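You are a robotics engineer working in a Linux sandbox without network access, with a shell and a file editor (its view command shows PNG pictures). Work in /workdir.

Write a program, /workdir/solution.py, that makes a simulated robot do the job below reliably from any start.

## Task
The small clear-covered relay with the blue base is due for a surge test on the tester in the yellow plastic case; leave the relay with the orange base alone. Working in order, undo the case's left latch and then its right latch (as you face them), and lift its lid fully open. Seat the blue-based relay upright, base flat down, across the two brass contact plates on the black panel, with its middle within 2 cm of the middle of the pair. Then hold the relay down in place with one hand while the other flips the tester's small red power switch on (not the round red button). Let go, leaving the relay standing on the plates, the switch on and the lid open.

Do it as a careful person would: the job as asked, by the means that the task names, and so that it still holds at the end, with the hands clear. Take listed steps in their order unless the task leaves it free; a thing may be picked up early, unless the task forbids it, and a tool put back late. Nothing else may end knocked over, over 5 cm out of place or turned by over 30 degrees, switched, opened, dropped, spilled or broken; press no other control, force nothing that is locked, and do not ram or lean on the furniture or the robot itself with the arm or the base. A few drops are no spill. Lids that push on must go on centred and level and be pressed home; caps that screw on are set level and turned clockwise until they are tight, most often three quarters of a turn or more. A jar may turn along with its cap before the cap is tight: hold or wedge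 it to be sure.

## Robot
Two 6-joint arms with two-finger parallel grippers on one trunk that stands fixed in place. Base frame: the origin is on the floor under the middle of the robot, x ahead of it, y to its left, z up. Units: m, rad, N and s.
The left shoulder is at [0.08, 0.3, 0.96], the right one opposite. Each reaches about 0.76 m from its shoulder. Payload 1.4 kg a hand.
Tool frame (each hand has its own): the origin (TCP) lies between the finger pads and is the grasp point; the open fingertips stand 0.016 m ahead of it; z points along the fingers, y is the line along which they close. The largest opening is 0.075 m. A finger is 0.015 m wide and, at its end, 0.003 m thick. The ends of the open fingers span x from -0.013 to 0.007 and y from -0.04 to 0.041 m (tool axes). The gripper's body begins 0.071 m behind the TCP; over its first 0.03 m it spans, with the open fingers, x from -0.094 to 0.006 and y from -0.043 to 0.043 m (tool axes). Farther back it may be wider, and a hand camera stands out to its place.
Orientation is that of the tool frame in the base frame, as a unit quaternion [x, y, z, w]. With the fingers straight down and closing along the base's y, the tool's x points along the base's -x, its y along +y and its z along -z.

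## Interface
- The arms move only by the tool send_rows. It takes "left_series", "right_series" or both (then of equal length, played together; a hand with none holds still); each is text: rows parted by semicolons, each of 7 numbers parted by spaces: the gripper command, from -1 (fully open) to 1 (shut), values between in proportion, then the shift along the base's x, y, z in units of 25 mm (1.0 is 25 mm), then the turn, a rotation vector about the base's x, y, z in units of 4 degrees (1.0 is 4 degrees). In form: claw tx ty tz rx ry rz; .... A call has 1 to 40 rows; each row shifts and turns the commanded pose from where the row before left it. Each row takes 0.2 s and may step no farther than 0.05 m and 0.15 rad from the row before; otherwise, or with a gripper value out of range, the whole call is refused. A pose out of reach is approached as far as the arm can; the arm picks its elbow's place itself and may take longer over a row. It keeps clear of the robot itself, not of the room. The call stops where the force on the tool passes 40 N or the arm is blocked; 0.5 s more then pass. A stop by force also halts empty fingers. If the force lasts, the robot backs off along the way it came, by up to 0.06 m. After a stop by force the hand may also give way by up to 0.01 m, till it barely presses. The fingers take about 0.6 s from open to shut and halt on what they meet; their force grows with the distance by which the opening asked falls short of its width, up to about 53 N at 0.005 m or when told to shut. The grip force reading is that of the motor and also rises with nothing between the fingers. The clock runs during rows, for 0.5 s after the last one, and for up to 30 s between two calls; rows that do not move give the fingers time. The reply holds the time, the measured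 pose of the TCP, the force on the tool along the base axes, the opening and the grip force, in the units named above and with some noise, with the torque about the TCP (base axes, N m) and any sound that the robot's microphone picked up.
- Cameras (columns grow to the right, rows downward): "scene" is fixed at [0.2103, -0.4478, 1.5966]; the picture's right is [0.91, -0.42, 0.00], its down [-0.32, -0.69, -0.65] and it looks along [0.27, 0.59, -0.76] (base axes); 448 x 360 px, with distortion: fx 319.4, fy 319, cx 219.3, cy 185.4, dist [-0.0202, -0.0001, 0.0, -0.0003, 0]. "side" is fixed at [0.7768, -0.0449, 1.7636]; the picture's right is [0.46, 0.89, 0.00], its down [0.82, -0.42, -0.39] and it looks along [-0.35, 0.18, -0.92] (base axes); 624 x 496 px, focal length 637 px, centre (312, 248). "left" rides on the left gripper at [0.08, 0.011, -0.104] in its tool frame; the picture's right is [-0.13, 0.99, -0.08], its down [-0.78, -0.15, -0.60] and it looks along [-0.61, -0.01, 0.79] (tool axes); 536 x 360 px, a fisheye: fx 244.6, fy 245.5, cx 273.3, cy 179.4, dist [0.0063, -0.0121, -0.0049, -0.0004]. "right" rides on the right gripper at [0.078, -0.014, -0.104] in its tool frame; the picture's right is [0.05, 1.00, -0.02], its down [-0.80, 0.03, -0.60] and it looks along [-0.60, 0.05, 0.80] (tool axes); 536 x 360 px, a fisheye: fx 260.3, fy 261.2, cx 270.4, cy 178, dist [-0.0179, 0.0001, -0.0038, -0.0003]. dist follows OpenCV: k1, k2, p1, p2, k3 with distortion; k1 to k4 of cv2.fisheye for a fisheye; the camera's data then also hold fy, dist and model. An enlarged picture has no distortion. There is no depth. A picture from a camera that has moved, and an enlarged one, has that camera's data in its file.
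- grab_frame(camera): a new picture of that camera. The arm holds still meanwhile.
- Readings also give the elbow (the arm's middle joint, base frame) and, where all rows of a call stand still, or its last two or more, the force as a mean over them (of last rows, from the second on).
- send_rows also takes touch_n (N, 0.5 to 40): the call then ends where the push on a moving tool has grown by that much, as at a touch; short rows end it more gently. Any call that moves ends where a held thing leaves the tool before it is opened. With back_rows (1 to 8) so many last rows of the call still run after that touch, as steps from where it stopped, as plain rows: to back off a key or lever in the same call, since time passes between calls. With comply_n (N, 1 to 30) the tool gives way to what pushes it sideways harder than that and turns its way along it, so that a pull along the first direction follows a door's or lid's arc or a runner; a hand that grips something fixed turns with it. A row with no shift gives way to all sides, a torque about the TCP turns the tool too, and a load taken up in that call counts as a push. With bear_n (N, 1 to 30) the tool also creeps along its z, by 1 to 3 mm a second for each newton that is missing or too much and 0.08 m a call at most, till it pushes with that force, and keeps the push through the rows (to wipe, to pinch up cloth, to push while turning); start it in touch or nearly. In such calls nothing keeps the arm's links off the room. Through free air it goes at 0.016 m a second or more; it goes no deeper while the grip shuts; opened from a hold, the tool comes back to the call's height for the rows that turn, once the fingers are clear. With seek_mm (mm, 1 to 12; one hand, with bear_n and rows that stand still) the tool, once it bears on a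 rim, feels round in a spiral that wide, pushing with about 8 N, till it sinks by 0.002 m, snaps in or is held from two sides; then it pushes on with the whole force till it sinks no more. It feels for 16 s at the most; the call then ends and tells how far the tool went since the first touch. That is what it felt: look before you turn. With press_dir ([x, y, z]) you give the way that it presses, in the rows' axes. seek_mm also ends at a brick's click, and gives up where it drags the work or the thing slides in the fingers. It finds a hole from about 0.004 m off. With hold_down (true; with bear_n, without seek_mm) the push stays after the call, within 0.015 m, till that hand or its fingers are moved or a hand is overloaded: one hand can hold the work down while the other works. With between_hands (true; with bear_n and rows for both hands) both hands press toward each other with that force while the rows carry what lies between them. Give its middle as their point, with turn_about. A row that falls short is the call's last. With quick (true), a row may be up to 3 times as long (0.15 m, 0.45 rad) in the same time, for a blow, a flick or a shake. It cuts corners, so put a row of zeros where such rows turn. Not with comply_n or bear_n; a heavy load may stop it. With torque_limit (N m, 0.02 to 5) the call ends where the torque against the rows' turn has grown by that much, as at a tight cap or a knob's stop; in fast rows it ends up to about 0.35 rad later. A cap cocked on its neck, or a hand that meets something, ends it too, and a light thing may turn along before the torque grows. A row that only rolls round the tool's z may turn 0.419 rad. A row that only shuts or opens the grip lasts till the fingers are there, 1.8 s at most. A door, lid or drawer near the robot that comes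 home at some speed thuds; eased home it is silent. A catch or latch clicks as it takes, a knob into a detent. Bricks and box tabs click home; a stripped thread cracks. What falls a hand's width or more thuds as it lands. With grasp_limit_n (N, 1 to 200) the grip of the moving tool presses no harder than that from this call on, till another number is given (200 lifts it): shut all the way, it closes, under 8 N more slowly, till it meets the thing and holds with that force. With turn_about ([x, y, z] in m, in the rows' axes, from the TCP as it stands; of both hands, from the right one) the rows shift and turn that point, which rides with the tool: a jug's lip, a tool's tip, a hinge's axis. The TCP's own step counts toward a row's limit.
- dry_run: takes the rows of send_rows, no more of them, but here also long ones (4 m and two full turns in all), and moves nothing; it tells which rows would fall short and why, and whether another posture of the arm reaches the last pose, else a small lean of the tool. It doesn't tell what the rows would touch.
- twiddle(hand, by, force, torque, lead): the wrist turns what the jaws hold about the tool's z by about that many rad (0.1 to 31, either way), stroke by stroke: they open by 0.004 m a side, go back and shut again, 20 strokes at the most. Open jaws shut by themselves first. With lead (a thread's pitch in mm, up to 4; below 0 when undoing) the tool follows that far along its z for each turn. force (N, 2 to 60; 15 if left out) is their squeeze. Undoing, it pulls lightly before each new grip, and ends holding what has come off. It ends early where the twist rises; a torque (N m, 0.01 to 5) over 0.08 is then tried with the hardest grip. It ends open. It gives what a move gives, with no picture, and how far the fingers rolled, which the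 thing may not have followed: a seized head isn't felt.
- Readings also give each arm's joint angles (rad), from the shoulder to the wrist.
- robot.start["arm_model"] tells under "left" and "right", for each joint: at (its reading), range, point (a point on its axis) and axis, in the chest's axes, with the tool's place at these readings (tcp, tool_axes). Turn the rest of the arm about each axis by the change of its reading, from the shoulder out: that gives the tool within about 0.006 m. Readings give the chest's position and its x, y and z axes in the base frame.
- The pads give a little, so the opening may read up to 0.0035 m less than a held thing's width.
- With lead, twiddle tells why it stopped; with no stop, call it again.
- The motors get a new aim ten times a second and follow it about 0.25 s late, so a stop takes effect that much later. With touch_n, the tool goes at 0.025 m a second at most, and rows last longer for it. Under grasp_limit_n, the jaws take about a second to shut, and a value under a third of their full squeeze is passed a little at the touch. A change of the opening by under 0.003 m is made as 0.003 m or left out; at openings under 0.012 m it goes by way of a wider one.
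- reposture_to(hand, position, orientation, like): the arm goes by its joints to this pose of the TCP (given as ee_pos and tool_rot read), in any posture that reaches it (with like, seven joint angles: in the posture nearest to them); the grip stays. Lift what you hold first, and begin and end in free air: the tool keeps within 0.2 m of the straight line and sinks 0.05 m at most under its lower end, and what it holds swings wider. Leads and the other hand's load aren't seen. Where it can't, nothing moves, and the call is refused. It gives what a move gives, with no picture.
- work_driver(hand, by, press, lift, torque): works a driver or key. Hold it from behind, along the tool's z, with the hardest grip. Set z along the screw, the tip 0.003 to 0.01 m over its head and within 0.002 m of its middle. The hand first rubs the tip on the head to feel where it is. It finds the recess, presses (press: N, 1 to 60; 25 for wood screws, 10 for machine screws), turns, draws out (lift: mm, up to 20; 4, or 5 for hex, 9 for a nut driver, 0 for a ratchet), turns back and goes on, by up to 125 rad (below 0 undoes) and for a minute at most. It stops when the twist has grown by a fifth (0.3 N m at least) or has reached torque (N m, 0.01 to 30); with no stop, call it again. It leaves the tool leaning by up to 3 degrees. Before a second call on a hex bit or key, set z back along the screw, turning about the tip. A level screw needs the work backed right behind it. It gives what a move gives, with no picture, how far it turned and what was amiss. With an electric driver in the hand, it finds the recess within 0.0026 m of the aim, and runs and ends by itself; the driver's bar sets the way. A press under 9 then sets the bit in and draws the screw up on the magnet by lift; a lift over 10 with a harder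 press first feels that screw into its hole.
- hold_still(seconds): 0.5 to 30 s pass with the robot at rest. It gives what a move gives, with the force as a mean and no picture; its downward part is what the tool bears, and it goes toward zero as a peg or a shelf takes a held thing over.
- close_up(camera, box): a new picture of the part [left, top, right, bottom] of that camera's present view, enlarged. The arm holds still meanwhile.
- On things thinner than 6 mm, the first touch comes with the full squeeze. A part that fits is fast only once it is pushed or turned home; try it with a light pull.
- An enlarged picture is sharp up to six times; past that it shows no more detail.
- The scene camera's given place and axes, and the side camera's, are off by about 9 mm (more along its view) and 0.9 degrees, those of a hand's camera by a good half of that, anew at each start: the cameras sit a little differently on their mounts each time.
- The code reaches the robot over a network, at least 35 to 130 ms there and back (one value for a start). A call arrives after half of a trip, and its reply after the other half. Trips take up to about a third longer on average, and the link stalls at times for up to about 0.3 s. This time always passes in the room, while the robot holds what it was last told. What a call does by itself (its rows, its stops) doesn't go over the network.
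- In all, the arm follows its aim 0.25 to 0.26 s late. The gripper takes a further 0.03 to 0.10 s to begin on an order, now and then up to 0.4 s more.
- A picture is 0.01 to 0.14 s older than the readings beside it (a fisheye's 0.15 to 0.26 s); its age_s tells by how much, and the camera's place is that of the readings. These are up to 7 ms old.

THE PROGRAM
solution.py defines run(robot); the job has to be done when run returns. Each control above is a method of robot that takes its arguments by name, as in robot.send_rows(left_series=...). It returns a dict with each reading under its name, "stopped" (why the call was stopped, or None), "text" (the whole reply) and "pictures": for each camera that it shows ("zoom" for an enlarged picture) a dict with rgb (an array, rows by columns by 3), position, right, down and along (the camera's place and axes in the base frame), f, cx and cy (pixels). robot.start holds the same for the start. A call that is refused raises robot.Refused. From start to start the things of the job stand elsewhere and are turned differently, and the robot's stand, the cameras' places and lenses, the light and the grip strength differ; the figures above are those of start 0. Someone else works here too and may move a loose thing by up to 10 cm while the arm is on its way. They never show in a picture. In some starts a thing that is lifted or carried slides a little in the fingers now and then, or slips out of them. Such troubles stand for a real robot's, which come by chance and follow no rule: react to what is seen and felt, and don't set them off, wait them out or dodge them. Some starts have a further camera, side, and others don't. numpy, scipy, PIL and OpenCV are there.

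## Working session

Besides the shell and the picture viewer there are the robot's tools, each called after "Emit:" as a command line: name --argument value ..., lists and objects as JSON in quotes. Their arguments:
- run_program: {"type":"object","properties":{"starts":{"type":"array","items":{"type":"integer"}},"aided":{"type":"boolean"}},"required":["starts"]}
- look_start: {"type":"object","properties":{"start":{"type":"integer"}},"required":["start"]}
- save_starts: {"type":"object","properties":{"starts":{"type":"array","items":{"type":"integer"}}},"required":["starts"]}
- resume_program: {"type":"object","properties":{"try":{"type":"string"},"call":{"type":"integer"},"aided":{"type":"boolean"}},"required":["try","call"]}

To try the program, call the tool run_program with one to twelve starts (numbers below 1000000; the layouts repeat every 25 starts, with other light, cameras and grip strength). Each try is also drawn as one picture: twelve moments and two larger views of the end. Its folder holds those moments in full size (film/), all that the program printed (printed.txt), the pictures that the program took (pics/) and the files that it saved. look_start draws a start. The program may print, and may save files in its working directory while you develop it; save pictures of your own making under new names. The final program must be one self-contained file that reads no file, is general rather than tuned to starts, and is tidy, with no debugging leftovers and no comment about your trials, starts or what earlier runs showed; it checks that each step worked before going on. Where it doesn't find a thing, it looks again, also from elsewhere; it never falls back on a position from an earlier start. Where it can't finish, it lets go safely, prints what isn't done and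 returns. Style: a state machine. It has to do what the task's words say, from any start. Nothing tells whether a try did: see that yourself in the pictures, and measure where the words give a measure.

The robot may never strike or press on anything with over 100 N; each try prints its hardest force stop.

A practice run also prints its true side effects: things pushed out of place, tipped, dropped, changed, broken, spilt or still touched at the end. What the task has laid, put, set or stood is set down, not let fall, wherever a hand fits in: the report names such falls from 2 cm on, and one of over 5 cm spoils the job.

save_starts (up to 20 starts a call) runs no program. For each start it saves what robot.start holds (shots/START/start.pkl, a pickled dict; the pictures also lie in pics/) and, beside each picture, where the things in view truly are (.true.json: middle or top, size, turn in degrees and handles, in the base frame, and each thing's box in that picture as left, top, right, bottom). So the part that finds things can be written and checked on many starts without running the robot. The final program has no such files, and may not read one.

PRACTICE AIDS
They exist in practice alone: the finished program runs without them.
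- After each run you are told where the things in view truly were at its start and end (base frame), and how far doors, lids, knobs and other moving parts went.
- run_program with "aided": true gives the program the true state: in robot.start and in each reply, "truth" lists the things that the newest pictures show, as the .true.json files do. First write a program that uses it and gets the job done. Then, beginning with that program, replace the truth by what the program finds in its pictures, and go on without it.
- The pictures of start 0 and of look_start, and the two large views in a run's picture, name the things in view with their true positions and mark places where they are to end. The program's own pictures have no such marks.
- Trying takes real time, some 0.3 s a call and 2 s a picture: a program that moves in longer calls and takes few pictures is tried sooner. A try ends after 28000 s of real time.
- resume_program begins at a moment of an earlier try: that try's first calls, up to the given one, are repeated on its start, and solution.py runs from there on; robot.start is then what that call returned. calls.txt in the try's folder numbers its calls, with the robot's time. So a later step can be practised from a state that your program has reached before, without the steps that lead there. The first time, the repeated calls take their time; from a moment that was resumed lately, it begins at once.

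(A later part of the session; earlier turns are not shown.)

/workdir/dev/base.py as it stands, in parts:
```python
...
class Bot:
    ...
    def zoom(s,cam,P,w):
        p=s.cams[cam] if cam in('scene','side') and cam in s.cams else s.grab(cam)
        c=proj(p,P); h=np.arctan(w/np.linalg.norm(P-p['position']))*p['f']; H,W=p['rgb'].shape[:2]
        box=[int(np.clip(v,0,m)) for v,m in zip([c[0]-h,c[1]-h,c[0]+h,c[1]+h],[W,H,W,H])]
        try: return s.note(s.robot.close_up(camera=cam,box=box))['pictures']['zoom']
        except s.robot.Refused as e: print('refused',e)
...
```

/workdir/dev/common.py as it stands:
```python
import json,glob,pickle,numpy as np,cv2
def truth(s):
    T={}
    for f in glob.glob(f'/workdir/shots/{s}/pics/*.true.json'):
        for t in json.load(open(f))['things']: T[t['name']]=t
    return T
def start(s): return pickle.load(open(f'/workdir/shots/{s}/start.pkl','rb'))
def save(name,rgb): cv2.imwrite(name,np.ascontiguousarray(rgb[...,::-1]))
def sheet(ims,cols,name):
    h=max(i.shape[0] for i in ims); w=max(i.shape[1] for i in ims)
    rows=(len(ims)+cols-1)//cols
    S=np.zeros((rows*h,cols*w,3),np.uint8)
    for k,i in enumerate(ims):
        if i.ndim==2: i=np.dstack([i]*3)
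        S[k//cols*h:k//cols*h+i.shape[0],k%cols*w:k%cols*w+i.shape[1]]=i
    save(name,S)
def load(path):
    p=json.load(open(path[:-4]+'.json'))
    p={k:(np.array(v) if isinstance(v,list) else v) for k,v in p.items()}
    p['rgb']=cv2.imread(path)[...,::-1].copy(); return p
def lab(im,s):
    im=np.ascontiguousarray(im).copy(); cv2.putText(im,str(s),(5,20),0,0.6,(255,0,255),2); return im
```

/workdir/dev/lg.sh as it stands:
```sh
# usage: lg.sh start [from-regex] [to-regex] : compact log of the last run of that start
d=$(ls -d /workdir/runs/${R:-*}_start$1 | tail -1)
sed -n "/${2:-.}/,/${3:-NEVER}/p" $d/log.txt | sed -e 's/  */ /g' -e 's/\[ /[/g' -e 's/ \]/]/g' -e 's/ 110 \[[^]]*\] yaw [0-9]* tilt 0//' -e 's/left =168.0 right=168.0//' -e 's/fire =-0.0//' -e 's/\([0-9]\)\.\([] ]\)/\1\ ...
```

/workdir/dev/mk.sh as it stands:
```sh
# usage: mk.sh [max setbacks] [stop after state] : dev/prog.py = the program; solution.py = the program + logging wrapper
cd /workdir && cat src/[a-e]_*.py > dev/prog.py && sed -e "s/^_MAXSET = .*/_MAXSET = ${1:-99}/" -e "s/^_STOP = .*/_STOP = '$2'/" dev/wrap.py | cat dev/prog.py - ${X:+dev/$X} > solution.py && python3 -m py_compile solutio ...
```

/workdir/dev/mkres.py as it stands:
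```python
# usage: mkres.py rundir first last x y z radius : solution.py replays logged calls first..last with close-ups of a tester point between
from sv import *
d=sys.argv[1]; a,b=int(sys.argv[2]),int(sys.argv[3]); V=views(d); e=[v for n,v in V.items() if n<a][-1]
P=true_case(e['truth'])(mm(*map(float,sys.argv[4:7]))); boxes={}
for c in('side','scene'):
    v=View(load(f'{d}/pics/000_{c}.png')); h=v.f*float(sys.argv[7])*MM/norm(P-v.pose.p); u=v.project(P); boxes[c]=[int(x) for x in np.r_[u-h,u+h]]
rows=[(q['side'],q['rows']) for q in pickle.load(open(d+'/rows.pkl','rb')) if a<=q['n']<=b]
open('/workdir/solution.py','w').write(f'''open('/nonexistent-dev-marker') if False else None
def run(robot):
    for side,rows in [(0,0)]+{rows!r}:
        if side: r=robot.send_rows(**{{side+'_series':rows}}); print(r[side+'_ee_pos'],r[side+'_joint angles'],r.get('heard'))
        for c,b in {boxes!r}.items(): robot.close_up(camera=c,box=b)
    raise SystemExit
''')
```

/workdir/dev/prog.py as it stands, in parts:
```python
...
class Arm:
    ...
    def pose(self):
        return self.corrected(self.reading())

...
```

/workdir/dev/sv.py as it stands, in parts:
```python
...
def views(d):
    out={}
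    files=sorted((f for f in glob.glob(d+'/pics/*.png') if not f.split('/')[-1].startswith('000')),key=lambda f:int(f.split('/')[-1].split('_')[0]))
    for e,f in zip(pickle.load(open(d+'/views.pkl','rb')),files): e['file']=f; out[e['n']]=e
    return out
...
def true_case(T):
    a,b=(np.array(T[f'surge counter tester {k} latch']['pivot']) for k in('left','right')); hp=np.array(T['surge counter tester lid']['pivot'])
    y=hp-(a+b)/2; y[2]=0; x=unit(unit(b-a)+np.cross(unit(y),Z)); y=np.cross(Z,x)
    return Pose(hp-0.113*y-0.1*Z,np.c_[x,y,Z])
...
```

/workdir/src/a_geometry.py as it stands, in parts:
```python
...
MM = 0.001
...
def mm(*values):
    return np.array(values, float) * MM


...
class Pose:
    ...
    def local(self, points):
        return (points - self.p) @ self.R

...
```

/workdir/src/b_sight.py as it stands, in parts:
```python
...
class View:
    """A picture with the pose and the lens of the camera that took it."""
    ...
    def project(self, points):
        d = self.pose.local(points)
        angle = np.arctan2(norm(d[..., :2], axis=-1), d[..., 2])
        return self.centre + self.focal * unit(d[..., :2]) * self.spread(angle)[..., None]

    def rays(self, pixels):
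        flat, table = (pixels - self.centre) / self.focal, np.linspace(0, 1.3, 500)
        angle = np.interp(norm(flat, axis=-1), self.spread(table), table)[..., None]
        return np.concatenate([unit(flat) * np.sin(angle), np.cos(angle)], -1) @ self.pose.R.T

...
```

View /workdir/dev/v/s.png

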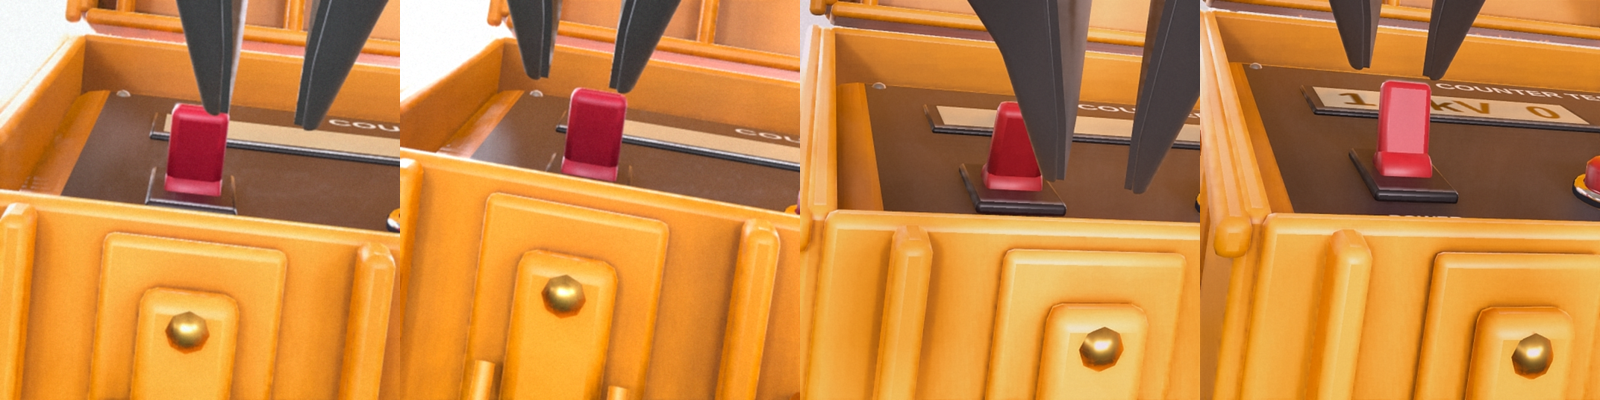

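```bash
cd /workdir/dev && sh mk.sh 8; cat fl.py
```

```text
import re,glob,sys,numpy as np
for b in sys.argv[1:]:
  for f in sorted(glob.glob(f'../runs/{b}_*/log.txt')):
    L=open(f).read().split('\n'); cur=[]; last=None
    for l in L:
        m=re.search(r'^\[(\d+)\]\s+(\w) (\S+) \d+ tip \[([^\]]*)\] (h\S+ t\S+) y\S+ F \[([^\]]*)\] gap \S+ (.*)',l)
        if not m: continue
        p=np.array(m[4].split(),float).round().astype(int)
        if m[3]=='switch_on/flip': cur.append((p,'click' in m[7]))
        elif cur:
            print(f[8:20],m[2],last[1],'touch',last[0],'n',len(cur),'|',' '.join(f'{p[0]},{p[1]},{p[2]}' for p,_ in cur[-3:]),'CLICK' if cur[-1][1] else '-----'); cur=[]
        if m[3]=='feel/nudge': last=(p,m[5])
```

Emit:
run_program --starts '[206,202]' --aided true

```text
start 206: the program ran to its end; ended at 431 s after 217 calls; force stops 0; side effects: none; picture: runs/038_start206/film.png
truly, at the start (base frame, m): surge counter tester left latch middle [0.343, 0.481, 0.864], turned to 0.0 degrees (shut 0.0, open 168.0); surge counter tester right latch middle [0.541, 0.495, 0.864], turned to 0.0 degrees (shut 0.0, open 168.0); surge counter tester lid middle [0.434, 0.611, 0.89], turned to -0.0 degrees (shut 0.0, open 105.0); 24 volt relay middle [0.498, 0.283, 0.787], turned 41.0 degrees; surge counter tester middle [0.435, 0.589, 0.808], turned 4.0 degrees
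truly, at the end (base frame, m): surge counter tester left latch middle [0.348, 0.486, 0.79], turned to 157.6 degrees (shut 0.0, open 168.0); surge counter tester right latch middle [0.546, 0.469, 0.789], turned to 166.2 degrees (shut 0.0, open 168.0); surge counter tester lid middle [0.483, 0.781, 0.96], turned to 105.0 degrees (shut 0.0, open 105.0); 24 volt relay middle [0.546, 0.601, 0.871], turned 1.0 degrees; counter tester contact pad top [0.537, 0.6, 0.842], turned -7.0 degrees; surge counter tester power switch middle [0.359, 0.582, 0.853], turned to -18.0 degrees (shut -18.0, open 18.0); surge counter tester fire button middle [0.418, 0.569, 0.845], slid to -0.0 (shut 0.0, open 0.004); surge counter tester middle [0.46, 0.587, 0.808], turned -7.0 degrees; 110 volt relay middle [0.592, 0.342, 0.787], turned -86.0 degrees
truly, parts that move: surge counter tester left latch turns from 0 (shut) to 168 (open) degrees: 0 at the start, 0 to 168 on the way, 157.6 at the end; surge counter tester right latch turns from 0 (shut) to 168 (open) degrees: 0 at the start, 0 to 168 on the way, 166.2 at the end; surge counter tester lid turns from 0 (shut) to 105 (open) degrees: -0 at the start, -0 to 105 on the way, 105 at the end; deep black case left handle turns from 0 (shut) to 90 (open) degrees: -0 at the start, -0 to -0 on the way, -0 at the end; deep black case left latch turns from 0 (shut) to 168 (open) degrees: 0 at the start, 0 to 0 on the way, 0 at the end; deep black case lid turns from 0 (shut) to 100 (open) degrees: -0 at the start, -0 to -0 on the way, -0 at the end; surge counter tester power switch turns from -18 (shut) to 18 (open) degrees: -18 at the start, -18 to -15.3 on the way, -18 at the end; surge counter tester fire button slides from 0 (shut)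 to 4 (open) mm: -0 at the start, -0 to -0 on the way, -0 at the end
calls 218 cpu 93

start 202: the program ran to its end; ended at 366 s after 180 calls; force stops 1, the hardest at 40 N; side effects: none; picture: runs/038_start202/film.png
truly, at the start (base frame, m): surge counter tester left latch middle [0.488, 0.073, 0.851], turned to 0.0 degrees (shut 0.0, open 168.0); surge counter tester right latch middle [0.61, -0.083, 0.851], turned to 0.0 degrees (shut 0.0, open 168.0); surge counter tester lid middle [0.646, 0.071, 0.877], turned to -0.0 degrees (shut 0.0, open 105.0); 24 volt relay middle [0.4, -0.076, 0.774], turned -115.0 degrees; 110 volt relay middle [0.518, -0.223, 0.774], turned -141.0 degrees; deep black case left latch middle [0.534, -0.389, 0.966], turned to 0.0 degrees (shut 0.0, open 168.0); surge counter tester middle [0.629, 0.057, 0.795], turned -52.0 degrees; deep black case left handle middle [0.66, -0.24, 0.849], turned to -0.0 degrees (shut 0.0, open 90.0)
truly, at the end (base frame, m): surge counter tester left latch middle [0.488, 0.078, 0.775], turned to 168.0 degrees (shut 0.0, open 168.0); surge counter tester right latch middle [0.605, -0.082, 0.775], turned to 168.0 degrees (shut 0.0, open 168.0); surge counter tester lid middle [0.79, 0.175, 0.947], turned to 105.0 degrees (shut 0.0, open 105.0); 24 volt relay middle [0.692, 0.018, 0.858], turned -149.0 degrees; counter tester contact pad top [0.695, 0.013, 0.829], turned -54.0 degrees; surge counter tester power switch middle [0.566, 0.136, 0.84], turned to 18.0 degrees (shut -18.0, open 18.0); deep black case left latch middle [0.534, -0.389, 0.966], turned to 0.0 degrees (shut 0.0, open 168.0); 110 volt relay middle [0.518, -0.223, 0.774], turned -141.0 degrees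; surge counter tester fire button middle [0.591, 0.08, 0.832], slid to -0.0 (shut 0.0, open 0.004)
truly, parts that move: surge counter tester left latch turns from 0 (shut) to 168 (open) degrees: 0 at the start, 0 to 168 on the way, 168 at the end; surge counter tester right latch turns from 0 (shut) to 168 (open) degrees: 0 at the start, 0 to 168 on the way, 168 at the end; surge counter tester lid turns from 0 (shut) to 105 (open) degrees: -0 at the start, -0 to 105 on the way, 105 at the end; deep black case left latch turns from 0 (shut) to 168 (open) degrees: 0 at the start, 0 to 0 on the way, 0 at the end; deep black case left handle turns from 0 (shut) to 90 (open) degrees: -0 at the start, -0 to -0 on the way, -0 at the end; deep black case lid turns from 0 (shut) to 100 (open) degrees: -0 at the start, -0 to -0 on the way, -0 at the end; surge counter tester power switch turns from -18 (shut) to 18 (open) degrees: -18 at the start, -18 to 18 on the way, 18 at the end; surge counter tester fire button slides from 0 (shut) to 4 (open) mm: -0 at the start, -0 to -0 on the way, -0 at the end
Setback in undoing the left latch: the right arm was stopped: stopped in row 1 (right hand): the force on the tool passed its limit at 40 N (the readings are from after the stop); the commanded pose is now the measured one.
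calls 181 cpu 97
```

```bash
cd /workdir/dev && R=038 sh lg.sh 206 "== SEAT_RELAY -> SW" "== CHECK" | grep -v "slide_tester\|reach/settle" | cut -c1-170
```

```text
[89] == SEAT_RELAY -> SWITCH_ON cpu 64 t 192 TRUE case [433.4 614.2 758] 3.2 left =157.1 right=165.9 lid=105.0 24 [82 5.2 113] yaw 6 tilt 0 power=-18.0 
[90] l travel/travel 10 tip [-178.4 -127.5 310] h-56 t25 y-145 F [0.1 1.5 0.2] gap 55.6 
[91] fit track_tester side 0.79 moved [-0.1 2 0] [0 0 -0.4]
[91] == SWITCH_ON -> BRING_NEAR cpu 65 t 201 TRUE case [433.4 614.2 758] 3.2 left =157.1 right=165.9 lid=105.0 24 [82 5.2 113] yaw 6 tilt 0 power=-18.0 
[92] fit track_tester side 0.79 moved [-0.2 2 0] [0 0 -0.4]
[93] l travel/travel 10 tip [-0.4 -185.6 106.7] h0 t39 y180 F [-4.5 1 0.6] gap 32.8 
[94] fit register left 0.79 moved [-5.8 -4.9 -10.7] [-0.7 -0.3 1.1]
[94] corr l [2.6 3 8.3] offset [-0.6 -16.6 8.1] skew [-0.9 0.8 1.5]
[105] MOVED relay [82.3 6.2 113] tilt 0
[113] == BRING_NEAR -> SWITCH_ON cpu 68 t 256 TRUE case [393.5 448.2 758] -3.3 left =157.2 right=166.0 lid=105.0 24 [81.3 6.5 113] yaw 6 tilt 0 power=-18.0 
[114] l travel/travel 11 tip [-71 -28.3 305.3] h-70 t25 y-162 F [2.4 0.8 3.4] gap 33.8 
[115] fit track_tester side 0.78 moved [18.6 8.5 0] [0 0 -6.9]
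[115] == SWITCH_ON -> BRING_NEAR cpu 69 t 259 TRUE case [393.5 448.2 758] -3.3 left =157.2 right=166.0 lid=105.0 24 [81.3 6.5 113] yaw 6 tilt 0 power=-18.0 
[116] fit track_tester side 0.83 moved [0 0.1 0] [0 0 -0.1]
[117] l travel/travel 10 tip [3 -186.4 100.8] h1 t40 y-180 F [-3.6 3 0.4] gap 33.8 
[118] fit register left 0.78 moved [-5.3 -4.5 -1.9] [-0.3 0.7 0.6]
[118] corr l [1.8 3.9 0.7] offset [1.3 -12.8 8.8] skew [-1.3 -0.1 1.5]
[131] == BRING_NEAR -> SWITCH_ON cpu 72 t 290 TRUE case [394.3 427.4 758] -4.9 left =157.3 right=166.0 lid=105.0 24 [81.4 6.6 113] yaw 6 tilt 0 power=-18.0 
[132] l travel/travel 11 tip [-78.6 -38.9 305.8] h-67 t24 y-158 F [3.6 -0.3 3.4] gap 33.8 
[133] fit track_tester side 0.84 moved [4.3 3.2 0] [0 0 -1.8]
[134] r travel/travel 15 tip [-104 -143.3 153.8] h-6 t50 y-96 F [-0.7 -6.5 0] gap 7.9 
[135] fit register right 0.59 moved [-4.5 41.8 32.2] [3.8 -2.2 0.9]
[135] corr r [7 -30.7 -15.8] offset [7 -30.7 -15.8] skew [-0.2 4.1 1.7]
[136] fit find_lever right 0.56 moved [-0.7 1.9 0.6] [0 0 0]
[136] fit find_lever right 0.72 moved [-0.5 1.1 -1.5] [0 0 0]
[136] corr r [0.5 -1.1 1.5] offset [7.6 -31.8 -14.3] skew [-0.2 4.1 1.7]
[137] l travel/travel 7 tip [56.6 -10.2 168.7] h-69 t30 y-160 F [-0.4 0.3 1.7] gap 0.0 
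[138] fit register left 0.78 moved [9.8 3.3 3.3] [0.9 -0.9 -0.1]
[138] corr l [-6.9 -0.6 -3.6] offset [-5.6 -13.3 5.2] skew [-0.8 1 1.1]
[139] fit spot left 0.79 moved [0 2.1 0.4] [-0 0 0.9]
[139] fit look_at_relay left 0.79 moved [-0 0 0] [-0 0 0]
[139] fit look_at_relay left 0.79 moved [0.2 0.1 -0.2] [-0.6 0.5 -0.3]
[139] fit look_at_relay left 0.79 moved [0.3 0.1 -0.2] [-0.5 0.5 -0.4]
[139] fit look_at_relay left 0.79 moved [0.3 0.1 -0.2] [-0.5 0.5 -0.4]
[139] corr l [-0.6 -0.6 -0.7] offset [-6.2 -14 4.5] skew [-1.1 0.4 1.3]
[139] relay [81.3 6.6 113] h68 t180 y6 TRUE case [394.3 427.4 758] -4.9 left =157.3 right=166.0 lid=105.0 24 [81.4 6.6 113] yaw 6 tilt 0 power=-18.0 
[140] l hold_down/reach 4 tip [84.5 1.7 164.9] h-70 t30 y-160 F [-5.4 -2.2 -1.9] gap 0.0 
[143] l feel/nudge 1 tip [82.4 7.2 164.1] h-69 t30 y-160 F [0.6 -0.3 1.9] gap 0.0 
[144] l feel/nudge 1 tip [82.2 7.1 157.6] h-69 t30 y-160 F [0.4 -0.3 1.9] gap 0.0 
[145] l feel/nudge 1 tip [82.7 7.3 153.7] h-69 t30 y-160 F [0.6 -1.6 2.3] gap 0.0 
[146] l feel/nudge 1 tip [81.2 7 149.8] h-69 t30 y-160 F [1.4 -0.3 0.6] gap 0.0 
[147] l feel/nudge 1 tip [81.4 7 147.1] h-69 t30 y-160 F [-0.2 -0.7 2.4] gap 0.0 
[148] l feel/nudge 1 tip [82.2 7.5 145.2] h-70 t30 y-160 F [-2.1 -1.8 1.3] gap 0.0 
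[149] l feel/nudge 1 tip [84.1 8.1 145.4] h-69 t31 y-160 F [2.8 0.1 3.6] gap 0.0 
[150] l switch_on/hold_down 8 tip [83.6 8.1 143.8] h-69 t31 y-160 F [2.1 0.8 9.6] gap 0.0 
[151] r flip/reach 10 tip [-95.5 -63.3 105.9] h-6 t75 y-94 F [-2.3 -6.6 2.6] gap 7.9 
[157] r feel/nudge 1 tip [-100.9 -58.3 101.3] h-5 t76 y-95 F [-2.4 -14 3.1] gap 7.9 
[158] r feel/nudge 1 tip [-99.4 -54.5 101] h-5 t75 y-95 F [1.3 -0.4 -0.7] gap 7.9 
[159] r feel/nudge 1 tip [-99.3 -52.8 100.1] h-5 t75 y-95 F [-1.5 -10.8 1.8] gap 7.9 
[160] r feel/nudge 1 tip [-99.3 -52 99.5] h-5 t74 y-96 F [-3.1 -15.5 3.9] gap 7.9 
[161] r feel/nudge 1 tip [-98.6 -50 98.1] h-5 t74 y-96 F [-2.3 -14.6 3.2] gap 7.9 
[162] r feel/nudge 1 tip [-95.5 -49.2 97.9] h-5 t73 y-96 F [-3.9 -22.9 3.8] gap 7.9 
[163] r feel/nudge 1 tip [-94.1 -47.1 98.5] h-6 t73 y-97 F [-2.1 -17.2 3.2] gap 7.9 
[164] r feel/nudge 1 tip [-92.5 -45.4 98.4] h-6 t73 y-97 F [-2.4 -18.9 3.1] gap 7.9 
[165] r feel/nudge 1 tip [-97.4 -42.1 98.5] h-6 t73 y-97 F [-1.8 -16.7 3] gap 7.9 
[166] r feel/nudge 1 tip [-98.2 -39.6 98.9] h-6 t72 y-97 F [-1.5 -16.2 2.2] gap 7.9 
[167] r switch_on/flip 1 tip [-100.8 -39.2 99.3] h-6 t72 y-98 F [-1.1 -12.1 2.4] gap 7.9 
[168] r switch_on/flip 1 tip [-104.3 -37.9 99.1] h-6 t72 y-98 F [-2.9 -22.5 3.7] gap 7.9 
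[169] r switch_on/flip 1 tip [-105.1 -36.4 99.5] h-6 t72 y-97 F [-1.6 -15.4 1.6] gap 7.9 
[170] r switch_on/flip 1 tip [-106.5 -36 100.2] h-5 t72 y-98 F [1.9 -1 0.6] gap 7.9 
[171] r switch_on/flip 1 tip [-106.1 -35.3 99.7] h-5 t72 y-98 F [-3.9 -22.9 2] gap 7.9 
[172] r switch_on/flip 1 tip [-107.9 -33.2 100.8] h-4 t73 y-97 F [-0.2 -3.5 -1] gap 7.9 
[173] r switch_on/flip 1 tip [-108.8 -32.8 100.2] h-4 t73 y-97 F [-3.7 -17.7 1.8] gap 7.9 
[174] r switch_on/flip 1 tip [-109.2 -31 100.3] h-3 t73 y-97 F [-5.1 -24.7 2.6] gap 7.9 
[175] r switch_on/flip 1 tip [-109.4 -30 100.5] h-3 t73 y-97 F [-5.4 -25.1 1.2] gap 7.9 
[176] r switch_on/flip 1 tip [-109.3 -29 100.9] h-3 t73 y-97 F [-5 -23.2 1.9] gap 7.9 
[177] r switch_on/flip 1 tip [-106.7 -26.7 101.2] h-2 t74 y-96 F [-3 -17.2 1.2] gap 7.9 
[178] r switch_on/flip 1 tip [-107.5 -26.2 101.4] h-2 t74 y-97 F [-2.6 -12.4 0.2] gap 7.9 
[179] r switch_on/flip 1 tip [-108.5 -24.1 101.8] h-1 t74 y-96 F [-3.6 -21.4 -1] gap 7.9 
[180] r switch_on/flip 1 tip [-108.7 -22.4 102.8] h-1 t75 y-96 F [-3.9 -16.3 0.5] gap 7.9 
[181] r flip/relax 5 tip [-109.3 -23.1 101.1] h-1 t75 y-98 F [2.3 9.7 0] gap 7.9 
[182] r <module>/switch_on 12 tip [-110.2 -138.9 133.8] h-4 t49 y-95 F [-0.8 -0.2 -2] gap 7.9 
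[183] fit register right 0.60 moved [6.6 14.1 5.3] [-0.1 -0 -5]
[183] corr r [7.5 -25.2 -5.5] offset [15.1 -57 -19.8] skew [-4.1 4 -1.4]
[184] fit find_lever right 0.67 moved [-1.6 0.9 -0.6] [0 0 0]
[184] fit find_lever right 0.76 moved [-1.6 1 -1.1] [0 0 0]
[184] corr r [1.6 -1 1.1] offset [16.7 -58 -18.8] skew [-4.1 4 -1.4]
[185] l switch_on/relax 4 tip [86.5 9.8 145.4] h-67 t32 y-160 F [-2.2 0.1 5.9] gap 0.0 
[186] MOVED relay [84.9 2.2 113] tilt 0
[186] l <module>/switch_on 4 tip [60.9 -6.4 161.6] h-69 t30 y-160 F [3.8 1.4 0.9] gap 0.0 
[186] == SWITCH_ON -> PUT_BACK cpu 84 t 359 TRUE case [396 446.8 758] -10.2 left =157.5 right=166.1 lid=105.0 24 [84.9 2.2 113] yaw 8 tilt 0 power=-18.0 
[187] l travel/travel 8 tip [-81.1 -43.5 299.8] h-66 t24 y-156 F [1.7 -0.1 0.6] gap 0.0 
[188] r travel/travel 15 tip [-52.5 -593.5 310] h-55 t25 y-146 F [0.5 3.3 3.5] gap 7.9 
[189] fit track_tester side 0.79 moved [1.5 18.7 0] [0 0 -5.2]
[190] l travel/travel 10 tip [6.9 -191.5 103.5] h0 t39 y-180 F [-2.6 2.7 1] gap 34.0 
[191] fit register left 0.80 moved [-9.4 -2.1 -5.2] [-0.3 0.3 0.5]
[191] corr l [7 1.7 4.2] offset [0.7 -12.2 8.7] skew [-1.4 -0.1 1.6]
[211] == PUT_BACK -> PUT_BACK cpu 88 t 418 TRUE case [462.5 608.8 758] -6.8 left =157.6 right=166.2 lid=105.0 24 [83.8 2.2 113] yaw 8 tilt 0 power=-18.0 
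[212] l travel/travel 11 tip [-167.1 -181.2 303.5] h-44 t25 y-135 F [1.8 -0.5 0.3] gap 33.8 
[213] fit track_tester side 0.77 moved [-11.4 0.5 0] [0 0 3.3]
[213] == PUT_BACK -> CHECK cpu 88 t 420 TRUE case [462.5 608.8 758] -6.8 left =157.6 right=166.2 lid=105.0 24 [83.8 2.2 113] yaw 8 tilt 0 power=-18.0 
[214] fit track_tester side 0.79 moved [0 0 0] [0 0 0.1]
[215] l travel/travel 9 tip [-4.5 -60.5 126.9] h-52 t20 y-142 F [-1 -0.4 1.3] gap 75.1 
[216] fit register left 0.81 moved [7.3 7.5 7] [1.4 -0.6 0.1]
[216] corr l [-5.9 -4.1 -5] offset [-5.2 -16.3 3.7] skew [-0.6 1.2 1.4]
[217] find_relay left blue 0.70 [85.9 2.9 112.3] h-90 t180 y9
[218] l travel/travel 9 tip [-165.7 -170.6 302.3] h-48 t25 y-137 F [3.1 2.4 4.6] gap 75.1 
[218] == CHECK -> DONE cpu 93 t 431 TRUE case [462.5 608.8 758] -6.8 left =157.6 right=166.2 lid=105.0 24 [83.8 2.2 113] yaw 8 tilt 0 power=-18.0 
```

```bash
cd /workdir/dev && python3 mkres.py ../runs/038_start206 157 180 -100 -90 90 110 && head -c 300 ../solution.py
```

```text
open('/nonexistent-dev-marker') if False else None
def run(robot):
    for side,rows in [(0,0)]+[('right', '0.78667 0.01674 0.19015 0.00000 -0.00000 0.00000 0.00000'), ('right', '0.78667 0.02925 0.14522 0.01743 -0.00000 0.00000 0.00000'), ('right', '0.78667 -0.00240 0.12068 0.02143 -0.00000 0.00000 
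```

Emit:
resume_program --try "038_start206" --call 156 --aided true

```text
start 206: the program ran to its end; ended at 357 s after 74 calls; force stops 0; side effects: surge was pushed out of place; relay a is still touched; picture: runs/039_start206/film.png
truly, at the start (base frame, m): surge counter tester left latch middle [0.343, 0.481, 0.864], turned to 0.0 degrees (shut 0.0, open 168.0); surge counter tester right latch middle [0.541, 0.495, 0.864], turned to 0.0 degrees (shut 0.0, open 168.0); surge counter tester lid middle [0.434, 0.611, 0.89], turned to -0.0 degrees (shut 0.0, open 105.0); 24 volt relay middle [0.498, 0.283, 0.787], turned 41.0 degrees; surge counter tester middle [0.435, 0.589, 0.808], turned 4.0 degrees
truly, at the end (base frame, m): surge counter tester left latch middle [0.281, 0.311, 0.79], turned to 157.5 degrees (shut 0.0, open 168.0); surge counter tester right latch middle [0.478, 0.294, 0.789], turned to 166.1 degrees (shut 0.0, open 168.0); surge counter tester lid middle [0.415, 0.606, 0.96], turned to 105.0 degrees (shut 0.0, open 105.0); 24 volt relay middle [0.478, 0.43, 0.871], turned 0.0 degrees; counter tester contact pad top [0.469, 0.425, 0.842], turned -7.0 degrees; surge counter tester power switch middle [0.291, 0.407, 0.853], turned to -17.9 degrees (shut -18.0, open 18.0); surge counter tester fire button middle [0.35, 0.394, 0.845], slid to -0.0 (shut 0.0, open 0.004); surge counter tester middle [0.392, 0.412, 0.808], turned -7.0 degrees; 110 volt relay middle [0.592, 0.342, 0.787], turned -86.0 degrees; deep black case left handle middle [0.686, 0.45, 0.862], turned to -0.0 degrees (shut 0.0, open 90.0); deep black case left latch middle [0.739, 0.262, 0.979], turned to 0.0 degrees (shut 0.0,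 open 168.0)
truly, parts that move: surge counter tester left latch turns from 0 (shut) to 168 (open) degrees: 0 at the start, 0 to 168 on the way, 157.5 at the end; surge counter tester right latch turns from 0 (shut) to 168 (open) degrees: 0 at the start, 0 to 168 on the way, 166.1 at the end; surge counter tester lid turns from 0 (shut) to 105 (open) degrees: -0 at the start, -0 to 105 on the way, 105 at the end; deep black case left handle turns from 0 (shut) to 90 (open) degrees: -0 at the start, -0 to -0 on the way, -0 at the end; deep black case left latch turns from 0 (shut) to 168 (open) degrees: 0 at the start, 0 to 0 on the way, 0 at the end; deep black case lid turns from 0 (shut) to 100 (open) degrees: -0 at the start, -0 to -0 on the way, -0 at the end; surge counter tester power switch turns from -18 (shut) to 18 (open) degrees: -18 at the start, -18 to -16.2 on the way, -17.9 at the end; surge counter tester fire button slides from 0 (shut) to 4 (open) mm: -0 at the start, -0 to -0 on the way, -0 at the end
[0.2775, 0.3869, 0.8836] [1.23, 1.15, 0.0, 1.058, -0.452, 1.41, -0.061] None
[0.2783, 0.3888, 0.8828] [1.23, 1.161, 0.0, 1.021, -0.408, 1.408, -0.061] None
[0.2786, 0.3898, 0.8816] [1.23, 1.171, 0.0, 0.997, -0.386, 1.408, -0.061] None
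[0.2805, 0.3918, 0.8814] [1.23, 1.183, 0.0, 0.969, -0.361, 1.412, -0.061] None
[0.2825, 0.3947, 0.8815] [1.23, 1.201, 0.0, 0.93, -0.34, 1.419, -0.061] None
[0.284, 0.3971, 0.8817] [1.229, 1.216, 0.0, 0.892, -0.311, 1.421, -0.061] None
[0.2849, 0.3977, 0.8818] [1.23, 1.225, 0.0, 0.867, -0.288, 1.428, -0.061] None
[0.2868, 0.4017, 0.8827] [1.234, 1.244, 0.0, 0.829, -0.279, 1.445, -0.059] None
[0.288, 0.4036, 0.8832] [1.236, 1.257, 0.0, 0.808, -0.274, 1.459, -0.059] None
[0.2888, 0.4063, 0.8848] [1.237, 1.272, 0.0, 0.773, -0.258, 1.464, -0.059] None
[0.2888, 0.4071, 0.8856] [1.237, 1.276, 0.0, 0.761, -0.248, 1.468, -0.059] None
[0.2891, 0.408, 0.8859] [1.239, 1.281, 0.0, 0.749, -0.241, 1.475, -0.058] None
[0.2892, 0.408, 0.8861] [1.239, 1.281, 0.0, 0.747, -0.241, 1.477, -0.058] None
[0.2893, 0.408, 0.8865] [1.239, 1.281, 0.0, 0.747, -0.241, 1.475, -0.059] None
[0.2899, 0.4088, 0.8869] [1.239, 1.288, 0.0, 0.733, -0.237, 1.475, -0.059] None
[0.291, 0.4114, 0.8893] [1.237, 1.3, 0.0, 0.707, -0.234, 1.468, -0.059] None
[0.2911, 0.4122, 0.8899] [1.236, 1.307, 0.0, 0.696, -0.23, 1.461, -0.059] None
[0.2917, 0.4134, 0.8911] [1.234, 1.316, 0.0, 0.682, -0.236, 1.45, -0.059] None
[0.2928, 0.416, 0.8942] [1.232, 1.33, 0.0, 0.654, -0.236, 1.442, -0.065] None
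[0.293, 0.4181, 0.8994] [1.229, 1.335, 0.0, 0.637, -0.241, 1.426, -0.066] None
[0.2729, 0.4311, 0.9211] [1.25, 1.351, 0.0, 0.586, -0.279, 1.381, -0.063] None
[0.274, 0.4333, 0.935] [1.246, 1.351, 0.0, 0.564, -0.291, 1.367, -0.061] None
[0.2717, 0.4365, 0.9456] [1.248, 1.363, 0.0, 0.52, -0.286, 1.353, -0.061] None
[0.2711, 0.4376, 0.9451] [1.248, 1.374, 0.0, 0.506, -0.288, 1.353, -0.059] None
```

```bash
cd /workdir/runs/039_start206/pics && ls | grep png | tr '\n' ' ' | head -c 300; python3 -c "
from PIL import Image
import glob
fs=sorted(glob.glob('*zoom.png'))
side,scene=fs[0::2],fs[1::2]
o=Image.new('RGB',(1600,800))
for i,k in enumerate([0,6,14,20]):
    o.paste(Image.open(side[k]).resize((400,400)),(400*i,0));o.paste(Image.open(scene[k]).resize((400,400)),(400*i,400))
o.save('/workdir/dev/v/s.png')"
```

```text
189_zoom.png 190_zoom.png 192_zoom.png 193_zoom.png 195_zoom.png 196_zoom.png 198_zoom.png 199_zoom.png 202_zoom.png 203_zoom.png 205_zoom.png 206_zoom.png 208_zoom.png 209_zoom.png 211_zoom.png 212_zoom.png 214_zoom.png 215_zoom.png 217_zoom.png 218_zoom.png 220_zoom.png 221_zoom.png 223_zoom.png 2
```

View /workdir/dev/v/s.png

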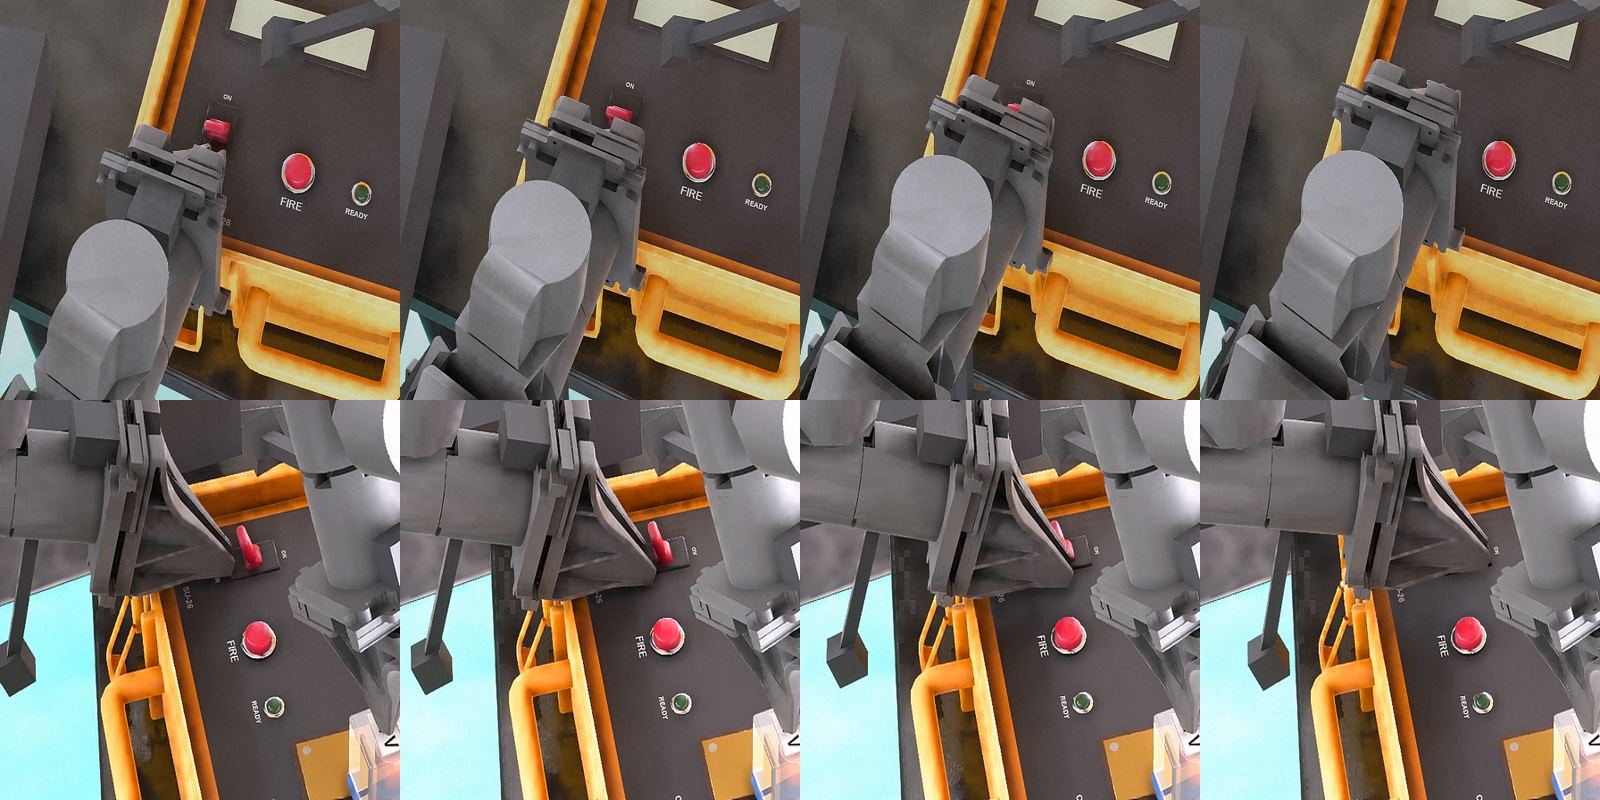

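```bash
cd /workdir/runs/039_start206/pics && python3 -c "
from PIL import Image
import glob
fs=sorted(glob.glob('*zoom.png'))
side,scene=fs[0::2],fs[1::2]
o=Image.new('RGB',(1600,800))
for i,k in enumerate([0,2,4,8,12,16,20,22]):
    m=Image.open(scene[k]); s=m.width/400
    o.paste(m.crop((int(170*s),int(80*s),int(320*s),int(230*s))).resize((400,400),Image.LANCZOS),(400*(i%4),400*(i//4)))
o.save('/workdir/dev/v/s.png')"
```

```text
(no output)
```

View /workdir/dev/v/s.png

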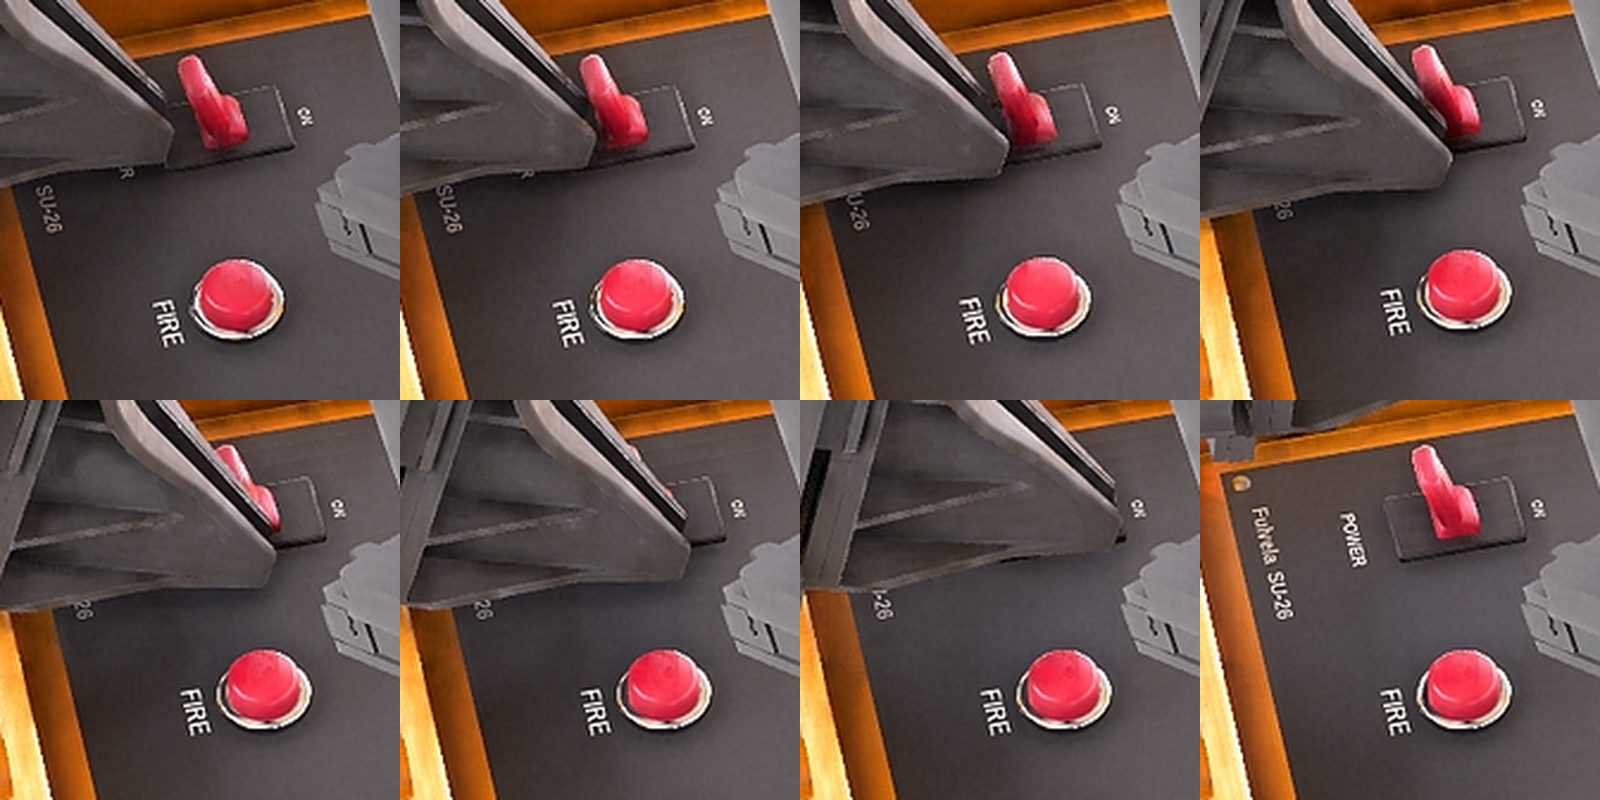

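```bash
cd /workdir/dev && cat vis.py | head -40; R=038 sh lg.sh 206 . "== SURVEY" | grep "fit\|corr" | cut -c1-170; cat > t40.py <<'E'
from sv import *
import json
d='/workdir/runs/038_start206'; V=views(d); C=true_case(V[139]['truth'])
fs=sorted(glob.glob('/workdir/runs/039_start206/pics/*zoom.png'))
v=View(load(fs[1::2][2])); s=v.size[0]/400
fire=np.array([258.5,188.8])*s; off=v.project(C(mm(-40,-45,90.5)))-fire
print('off',off,'lever top',(v.project(C(mm(-100,-42,106)))-off)/s, 'eye',C.local(v.pose.p))
for name,px in (('low',(241.3,141.9)),('up',(243.5,128))):
    r=v.rays(np.array(px)*s+off)@C.R; e=C.local(v.pose.p)
    print(name,[((e+r*(z*MM-e[2])/r[2])*1000).round() for z in (85,90,95,100,105)])
E
python3 t40.py; python3 sv.py 038_start206 3 1 13 135 183
```

```text
from common import *
from prog import *
def undist(p):
    p=dict(p)
    if p.get('model')=='radial':
        K=np.array([[p['f'],0,p['cx']-.5],[0,p['fy'],p['cy']-.5],[0,0,1]]); p['rgb']=cv2.undistort(p['rgb'],K,np.array(p['dist'],float)); del p['model'],p['dist']
    return p
def draw(view,model,pose,sc=2,crop=None):
    im=view.rgb*min(2.5,255/np.percentile(view.rgb,97)) if crop else view.rgb
    im=cv2.resize(im.clip(0,255).astype(np.uint8),None,fx=sc,fy=sc,interpolation=cv2.INTER_CUBIC); allp=[]
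    for sh,col in zip(model,[(0,255,255),(255,0,255),(0,255,0)]):
        P,N=sh.outline(pose.local(view.pose.p),5/sc/view.f); px=(view.project(pose(P))+.5)*sc-.5; allp.append(px)
        for u in px: cv2.circle(im,(int(round(u[0])),int(round(u[1]))),1,col,-1)
    if crop:
        c=np.vstack(allp).mean(0); im=cv2.getRectSubPix(im,(crop,crop),(float(int(c[0])+.5),float(int(c[1])+.5)))
    if view.pose.R[2,1]>0.3: im=im[::-1,::-1]
    return im
[9] fit calibrate left 0.57 moved [-2 -4.8 6.8] [-0 0 0]
[10] fit register left 0.82 moved [8.6 16.9 -2] [-0 -1.2 1.1]
[10] corr l [-5.7 -15 4.3] offset [-5.7 -15 4.3] skew [-0.6 0.9 1.2]
[13] fit calibrate right 0.52 moved [2.1 -1.3 -0.6] [-0 0 -0]
[17] fit track_tester side 0.90 moved [-0 -0 0] [0 0 0]
[19] fit register left 0.84 moved [-2 0.1 -1.3] [0.3 0.1 -0]
[19] corr l [1.7 0.9 2] offset [-4 -14.1 6.3] skew [-0.3 0.8 1.1]
[30] fit register left 0.77 moved [-2.3 2.3 -2.2] [-0.4 -0.5 0.4]
[30] corr l [2.7 -2.8 1.8] offset [-1.3 -16.9 8.2] skew [-0.6 1.1 1.7]
[32] fit track_tester side 0.90 moved [0.1 1.1 0] [0 0 -0.2]
[34] fit register left 0.85 moved [1.7 -1.7 3.6] [-0.1 0.3 0.1]
[34] corr l [-2.8 1.3 -3.4] offset [-4.1 -15.6 4.8] skew [-0.8 0.9 1.6]
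[45] fit register left 0.87 moved [-4.3 1.7 -0.5] [-0.2 0.6 0.8]
[45] corr l [0.2 -3.8 1] offset [-4 -19.4 5.8] skew [-1.1 -0 2]
[47] fit track_tester side 0.90 moved [0 1.8 0] [0 0 0]
[49] fit register left 0.84 moved [-4.8 -3.1 -5.1] [-0.6 0.5 1]
[49] corr l [0.4 3 2.4] offset [-3.6 -16.4 8.2] skew [0 -0.6 2.1]
[62] fit track_tester side 0.81 moved [-0.1 2.1 0] [0 0 -0.4]
[64] fit register left 0.57 moved [5.6 3.2 2.1] [-0 0.4 -0.4]
[64] fit register left 0.56 moved [6 3.6 2.1] [0.1 0.3 -0.3]
[65] fit spot left 0.86 moved [1.5 -5.1 2] [0 0 0.1]
[65] fit look_at_relay left 0.85 moved [-0 -0 0] [0 0 0]
[65] fit look_at_relay left 0.86 moved [0 -0.1 0] [-1 0.3 -0.9]
[65] fit look_at_relay left 0.86 moved [0 -0.1 0] [-1 0.4 -0.9]
[65] fit look_at_relay left 0.86 moved [0 -0.1 0] [-1 0.3 -0.9]
[65] corr l [-0.5 -1.3 -2.5] offset [-4 -17.8 5.7] skew [-0.3 -1.5 2.4]
[67] fit spot left 0.83 moved [0.1 1.3 0.4] [-0 0 0.8]
[67] fit look_at_relay left 0.83 moved [-0 0 0] [-0 0 0]
[67] fit look_at_relay left 0.82 moved [0.2 -0.1 -0] [-0 -0.5 -0.8]
[67] fit look_at_relay left 0.82 moved [0.2 -0.1 -0] [-0 -0.5 -0.8]
[67] fit look_at_relay left 0.82 moved [0.1 -0.1 -0] [-0 -0.5 -0.8]
[67] corr l [-0 -0 -0.4] offset [-4 -17.8 5.2] skew [-0.3 -1.5 2.4]
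[72] fit register left 0.78 moved [6.8 9 1.5] [1.7 -2.6 -1.4]
[72] corr l [0.8 -2.5 -4.4] offset [-3.3 -20.3 0.8] skew [-0.4 1.4 0.6]
[88] fit register left 0.79 moved [-0.2 0.1 0.7] [0.3 0 0.1]
[88] corr l [0.1 0.7 -0.7] offset [-3.2 -19.6 0.1] skew [-0.2 1.4 0.4]
[89] fit spot left 0.75 moved [5.9 4.8 0.4] [0 -0 -1]
[89] fit look_at_relay left 0.75 moved [0.1 0 -0] [-0 0 0]
[89] fit look_at_relay left 0.75 moved [0 0.1 -0.1] [0.1 0.6 0.3]
[89] fit look_at_relay left 0.75 moved [0 0.1 -0.1] [0 0.6 0.3]
[89] fit look_at_relay left 0.75 moved [0 0 -0.1] [0 0.6 0.3]
[89] corr l [-0 -0 -0.3] offset [-3.2 -19.6 -0.2] skew [-0.2 1.4 0.4]
[91] fit track_tester side 0.79 moved [-0.1 2 0] [0 0 -0.4]
[92] fit track_tester side 0.79 moved [-0.2 2 0] [0 0 -0.4]
[94] fit register left 0.79 moved [-5.8 -4.9 -10.7] [-0.7 -0.3 1.1]
[94] corr l [2.6 3 8.3] offset [-0.6 -16.6 8.1] skew [-0.9 0.8 1.5]
[115] fit track_tester side 0.78 moved [18.6 8.5 0] [0 0 -6.9]
[116] fit track_tester side 0.83 moved [0 0.1 0] [0 0 -0.1]
[118] fit register left 0.78 moved [-5.3 -4.5 -1.9] [-0.3 0.7 0.6]
[118] corr l [1.8 3.9 0.7] offset [1.3 -12.8 8.8] skew [-1.3 -0.1 1.5]
[133] fit track_tester side 0.84 moved [4.3 3.2 0] [0 0 -1.8]
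[135] fit register right 0.59 moved [-4.5 41.8 32.2] [3.8 -2.2 0.9]
[135] corr r [7 -30.7 -15.8] offset [7 -30.7 -15.8] skew [-0.2 4.1 1.7]
[136] fit find_lever right 0.56 moved [-0.7 1.9 0.6] [0 0 0]
[136] fit find_lever right 0.72 moved [-0.5 1.1 -1.5] [0 0 0]
[136] corr r [0.5 -1.1 1.5] offset [7.6 -31.8 -14.3] skew [-0.2 4.1 1.7]
[138] fit register left 0.78 moved [9.8 3.3 3.3] [0.9 -0.9 -0.1]
[138] corr l [-6.9 -0.6 -3.6] offset [-5.6 -13.3 5.2] skew [-0.8 1 1.1]
[139] fit spot left 0.79 moved [0 2.1 0.4] [-0 0 0.9]
[139] fit look_at_relay left 0.79 moved [-0 0 0] [-0 0 0]
[139] fit look_at_relay left 0.79 moved [0.2 0.1 -0.2] [-0.6 0.5 -0.3]
[139] fit look_at_relay left 0.79 moved [0.3 0.1 -0.2] [-0.5 0.5 -0.4]
[139] fit look_at_relay left 0.79 moved [0.3 0.1 -0.2] [-0.5 0.5 -0.4]
[139] corr l [-0.6 -0.6 -0.7] offset [-6.2 -14 4.5] skew [-1.1 0.4 1.3]
[183] fit register right 0.60 moved [6.6 14.1 5.3] [-0.1 -0 -5]
[183] corr r [7.5 -25.2 -5.5] offset [15.1 -57 -19.8] skew [-4.1 4 -1.4]
[184] fit find_lever right 0.67 moved [-1.6 0.9 -0.6] [0 0 0]
[184] fit find_lever right 0.76 moved [-1.6 1 -1.1] [0 0 0]
[184] corr r [1.6 -1 1.1] offset [16.7 -58 -18.8] skew [-4.1 4 -1.4]
[189] fit track_tester side 0.79 moved [1.5 18.7 0] [0 0 -5.2]
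[191] fit register left 0.80 moved [-9.4 -2.1 -5.2] [-0.3 0.3 0.5]
[191] corr l [7 1.7 4.2] offset [0.7 -12.2 8.7] skew [-1.4 -0.1 1.6]
[213] fit track_tester side 0.77 moved [-11.4 0.5 0] [0 0 3.3]
[214] fit track_tester side 0.79 moved [0 0 0] [0 0 0.1]
[216] fit register left 0.81 moved [7.3 7.5 7] [1.4 -0.6 0.1]
[216] corr l [-5.9 -4.1 -5] offset [-5.2 -16.3 3.7] skew [-0.6 1.2 1.4]
off [31.93821018 27.7192808 ] lever top [242.29746997 108.27285581] eye [ 0.68473335 -0.19281317  0.9524    ]
low [array([-89., -46.,  85.]), array([-84., -47.,  90.]), array([-80., -48.,  95.]), array([-75., -48., 100.]), array([-71., -49., 105.])]
up [array([-101.,  -42.,   85.]), array([-96., -42.,  90.]), array([-92., -43.,  95.]), array([-87., -44., 100.]), array([-83., -45., 105.])]
```

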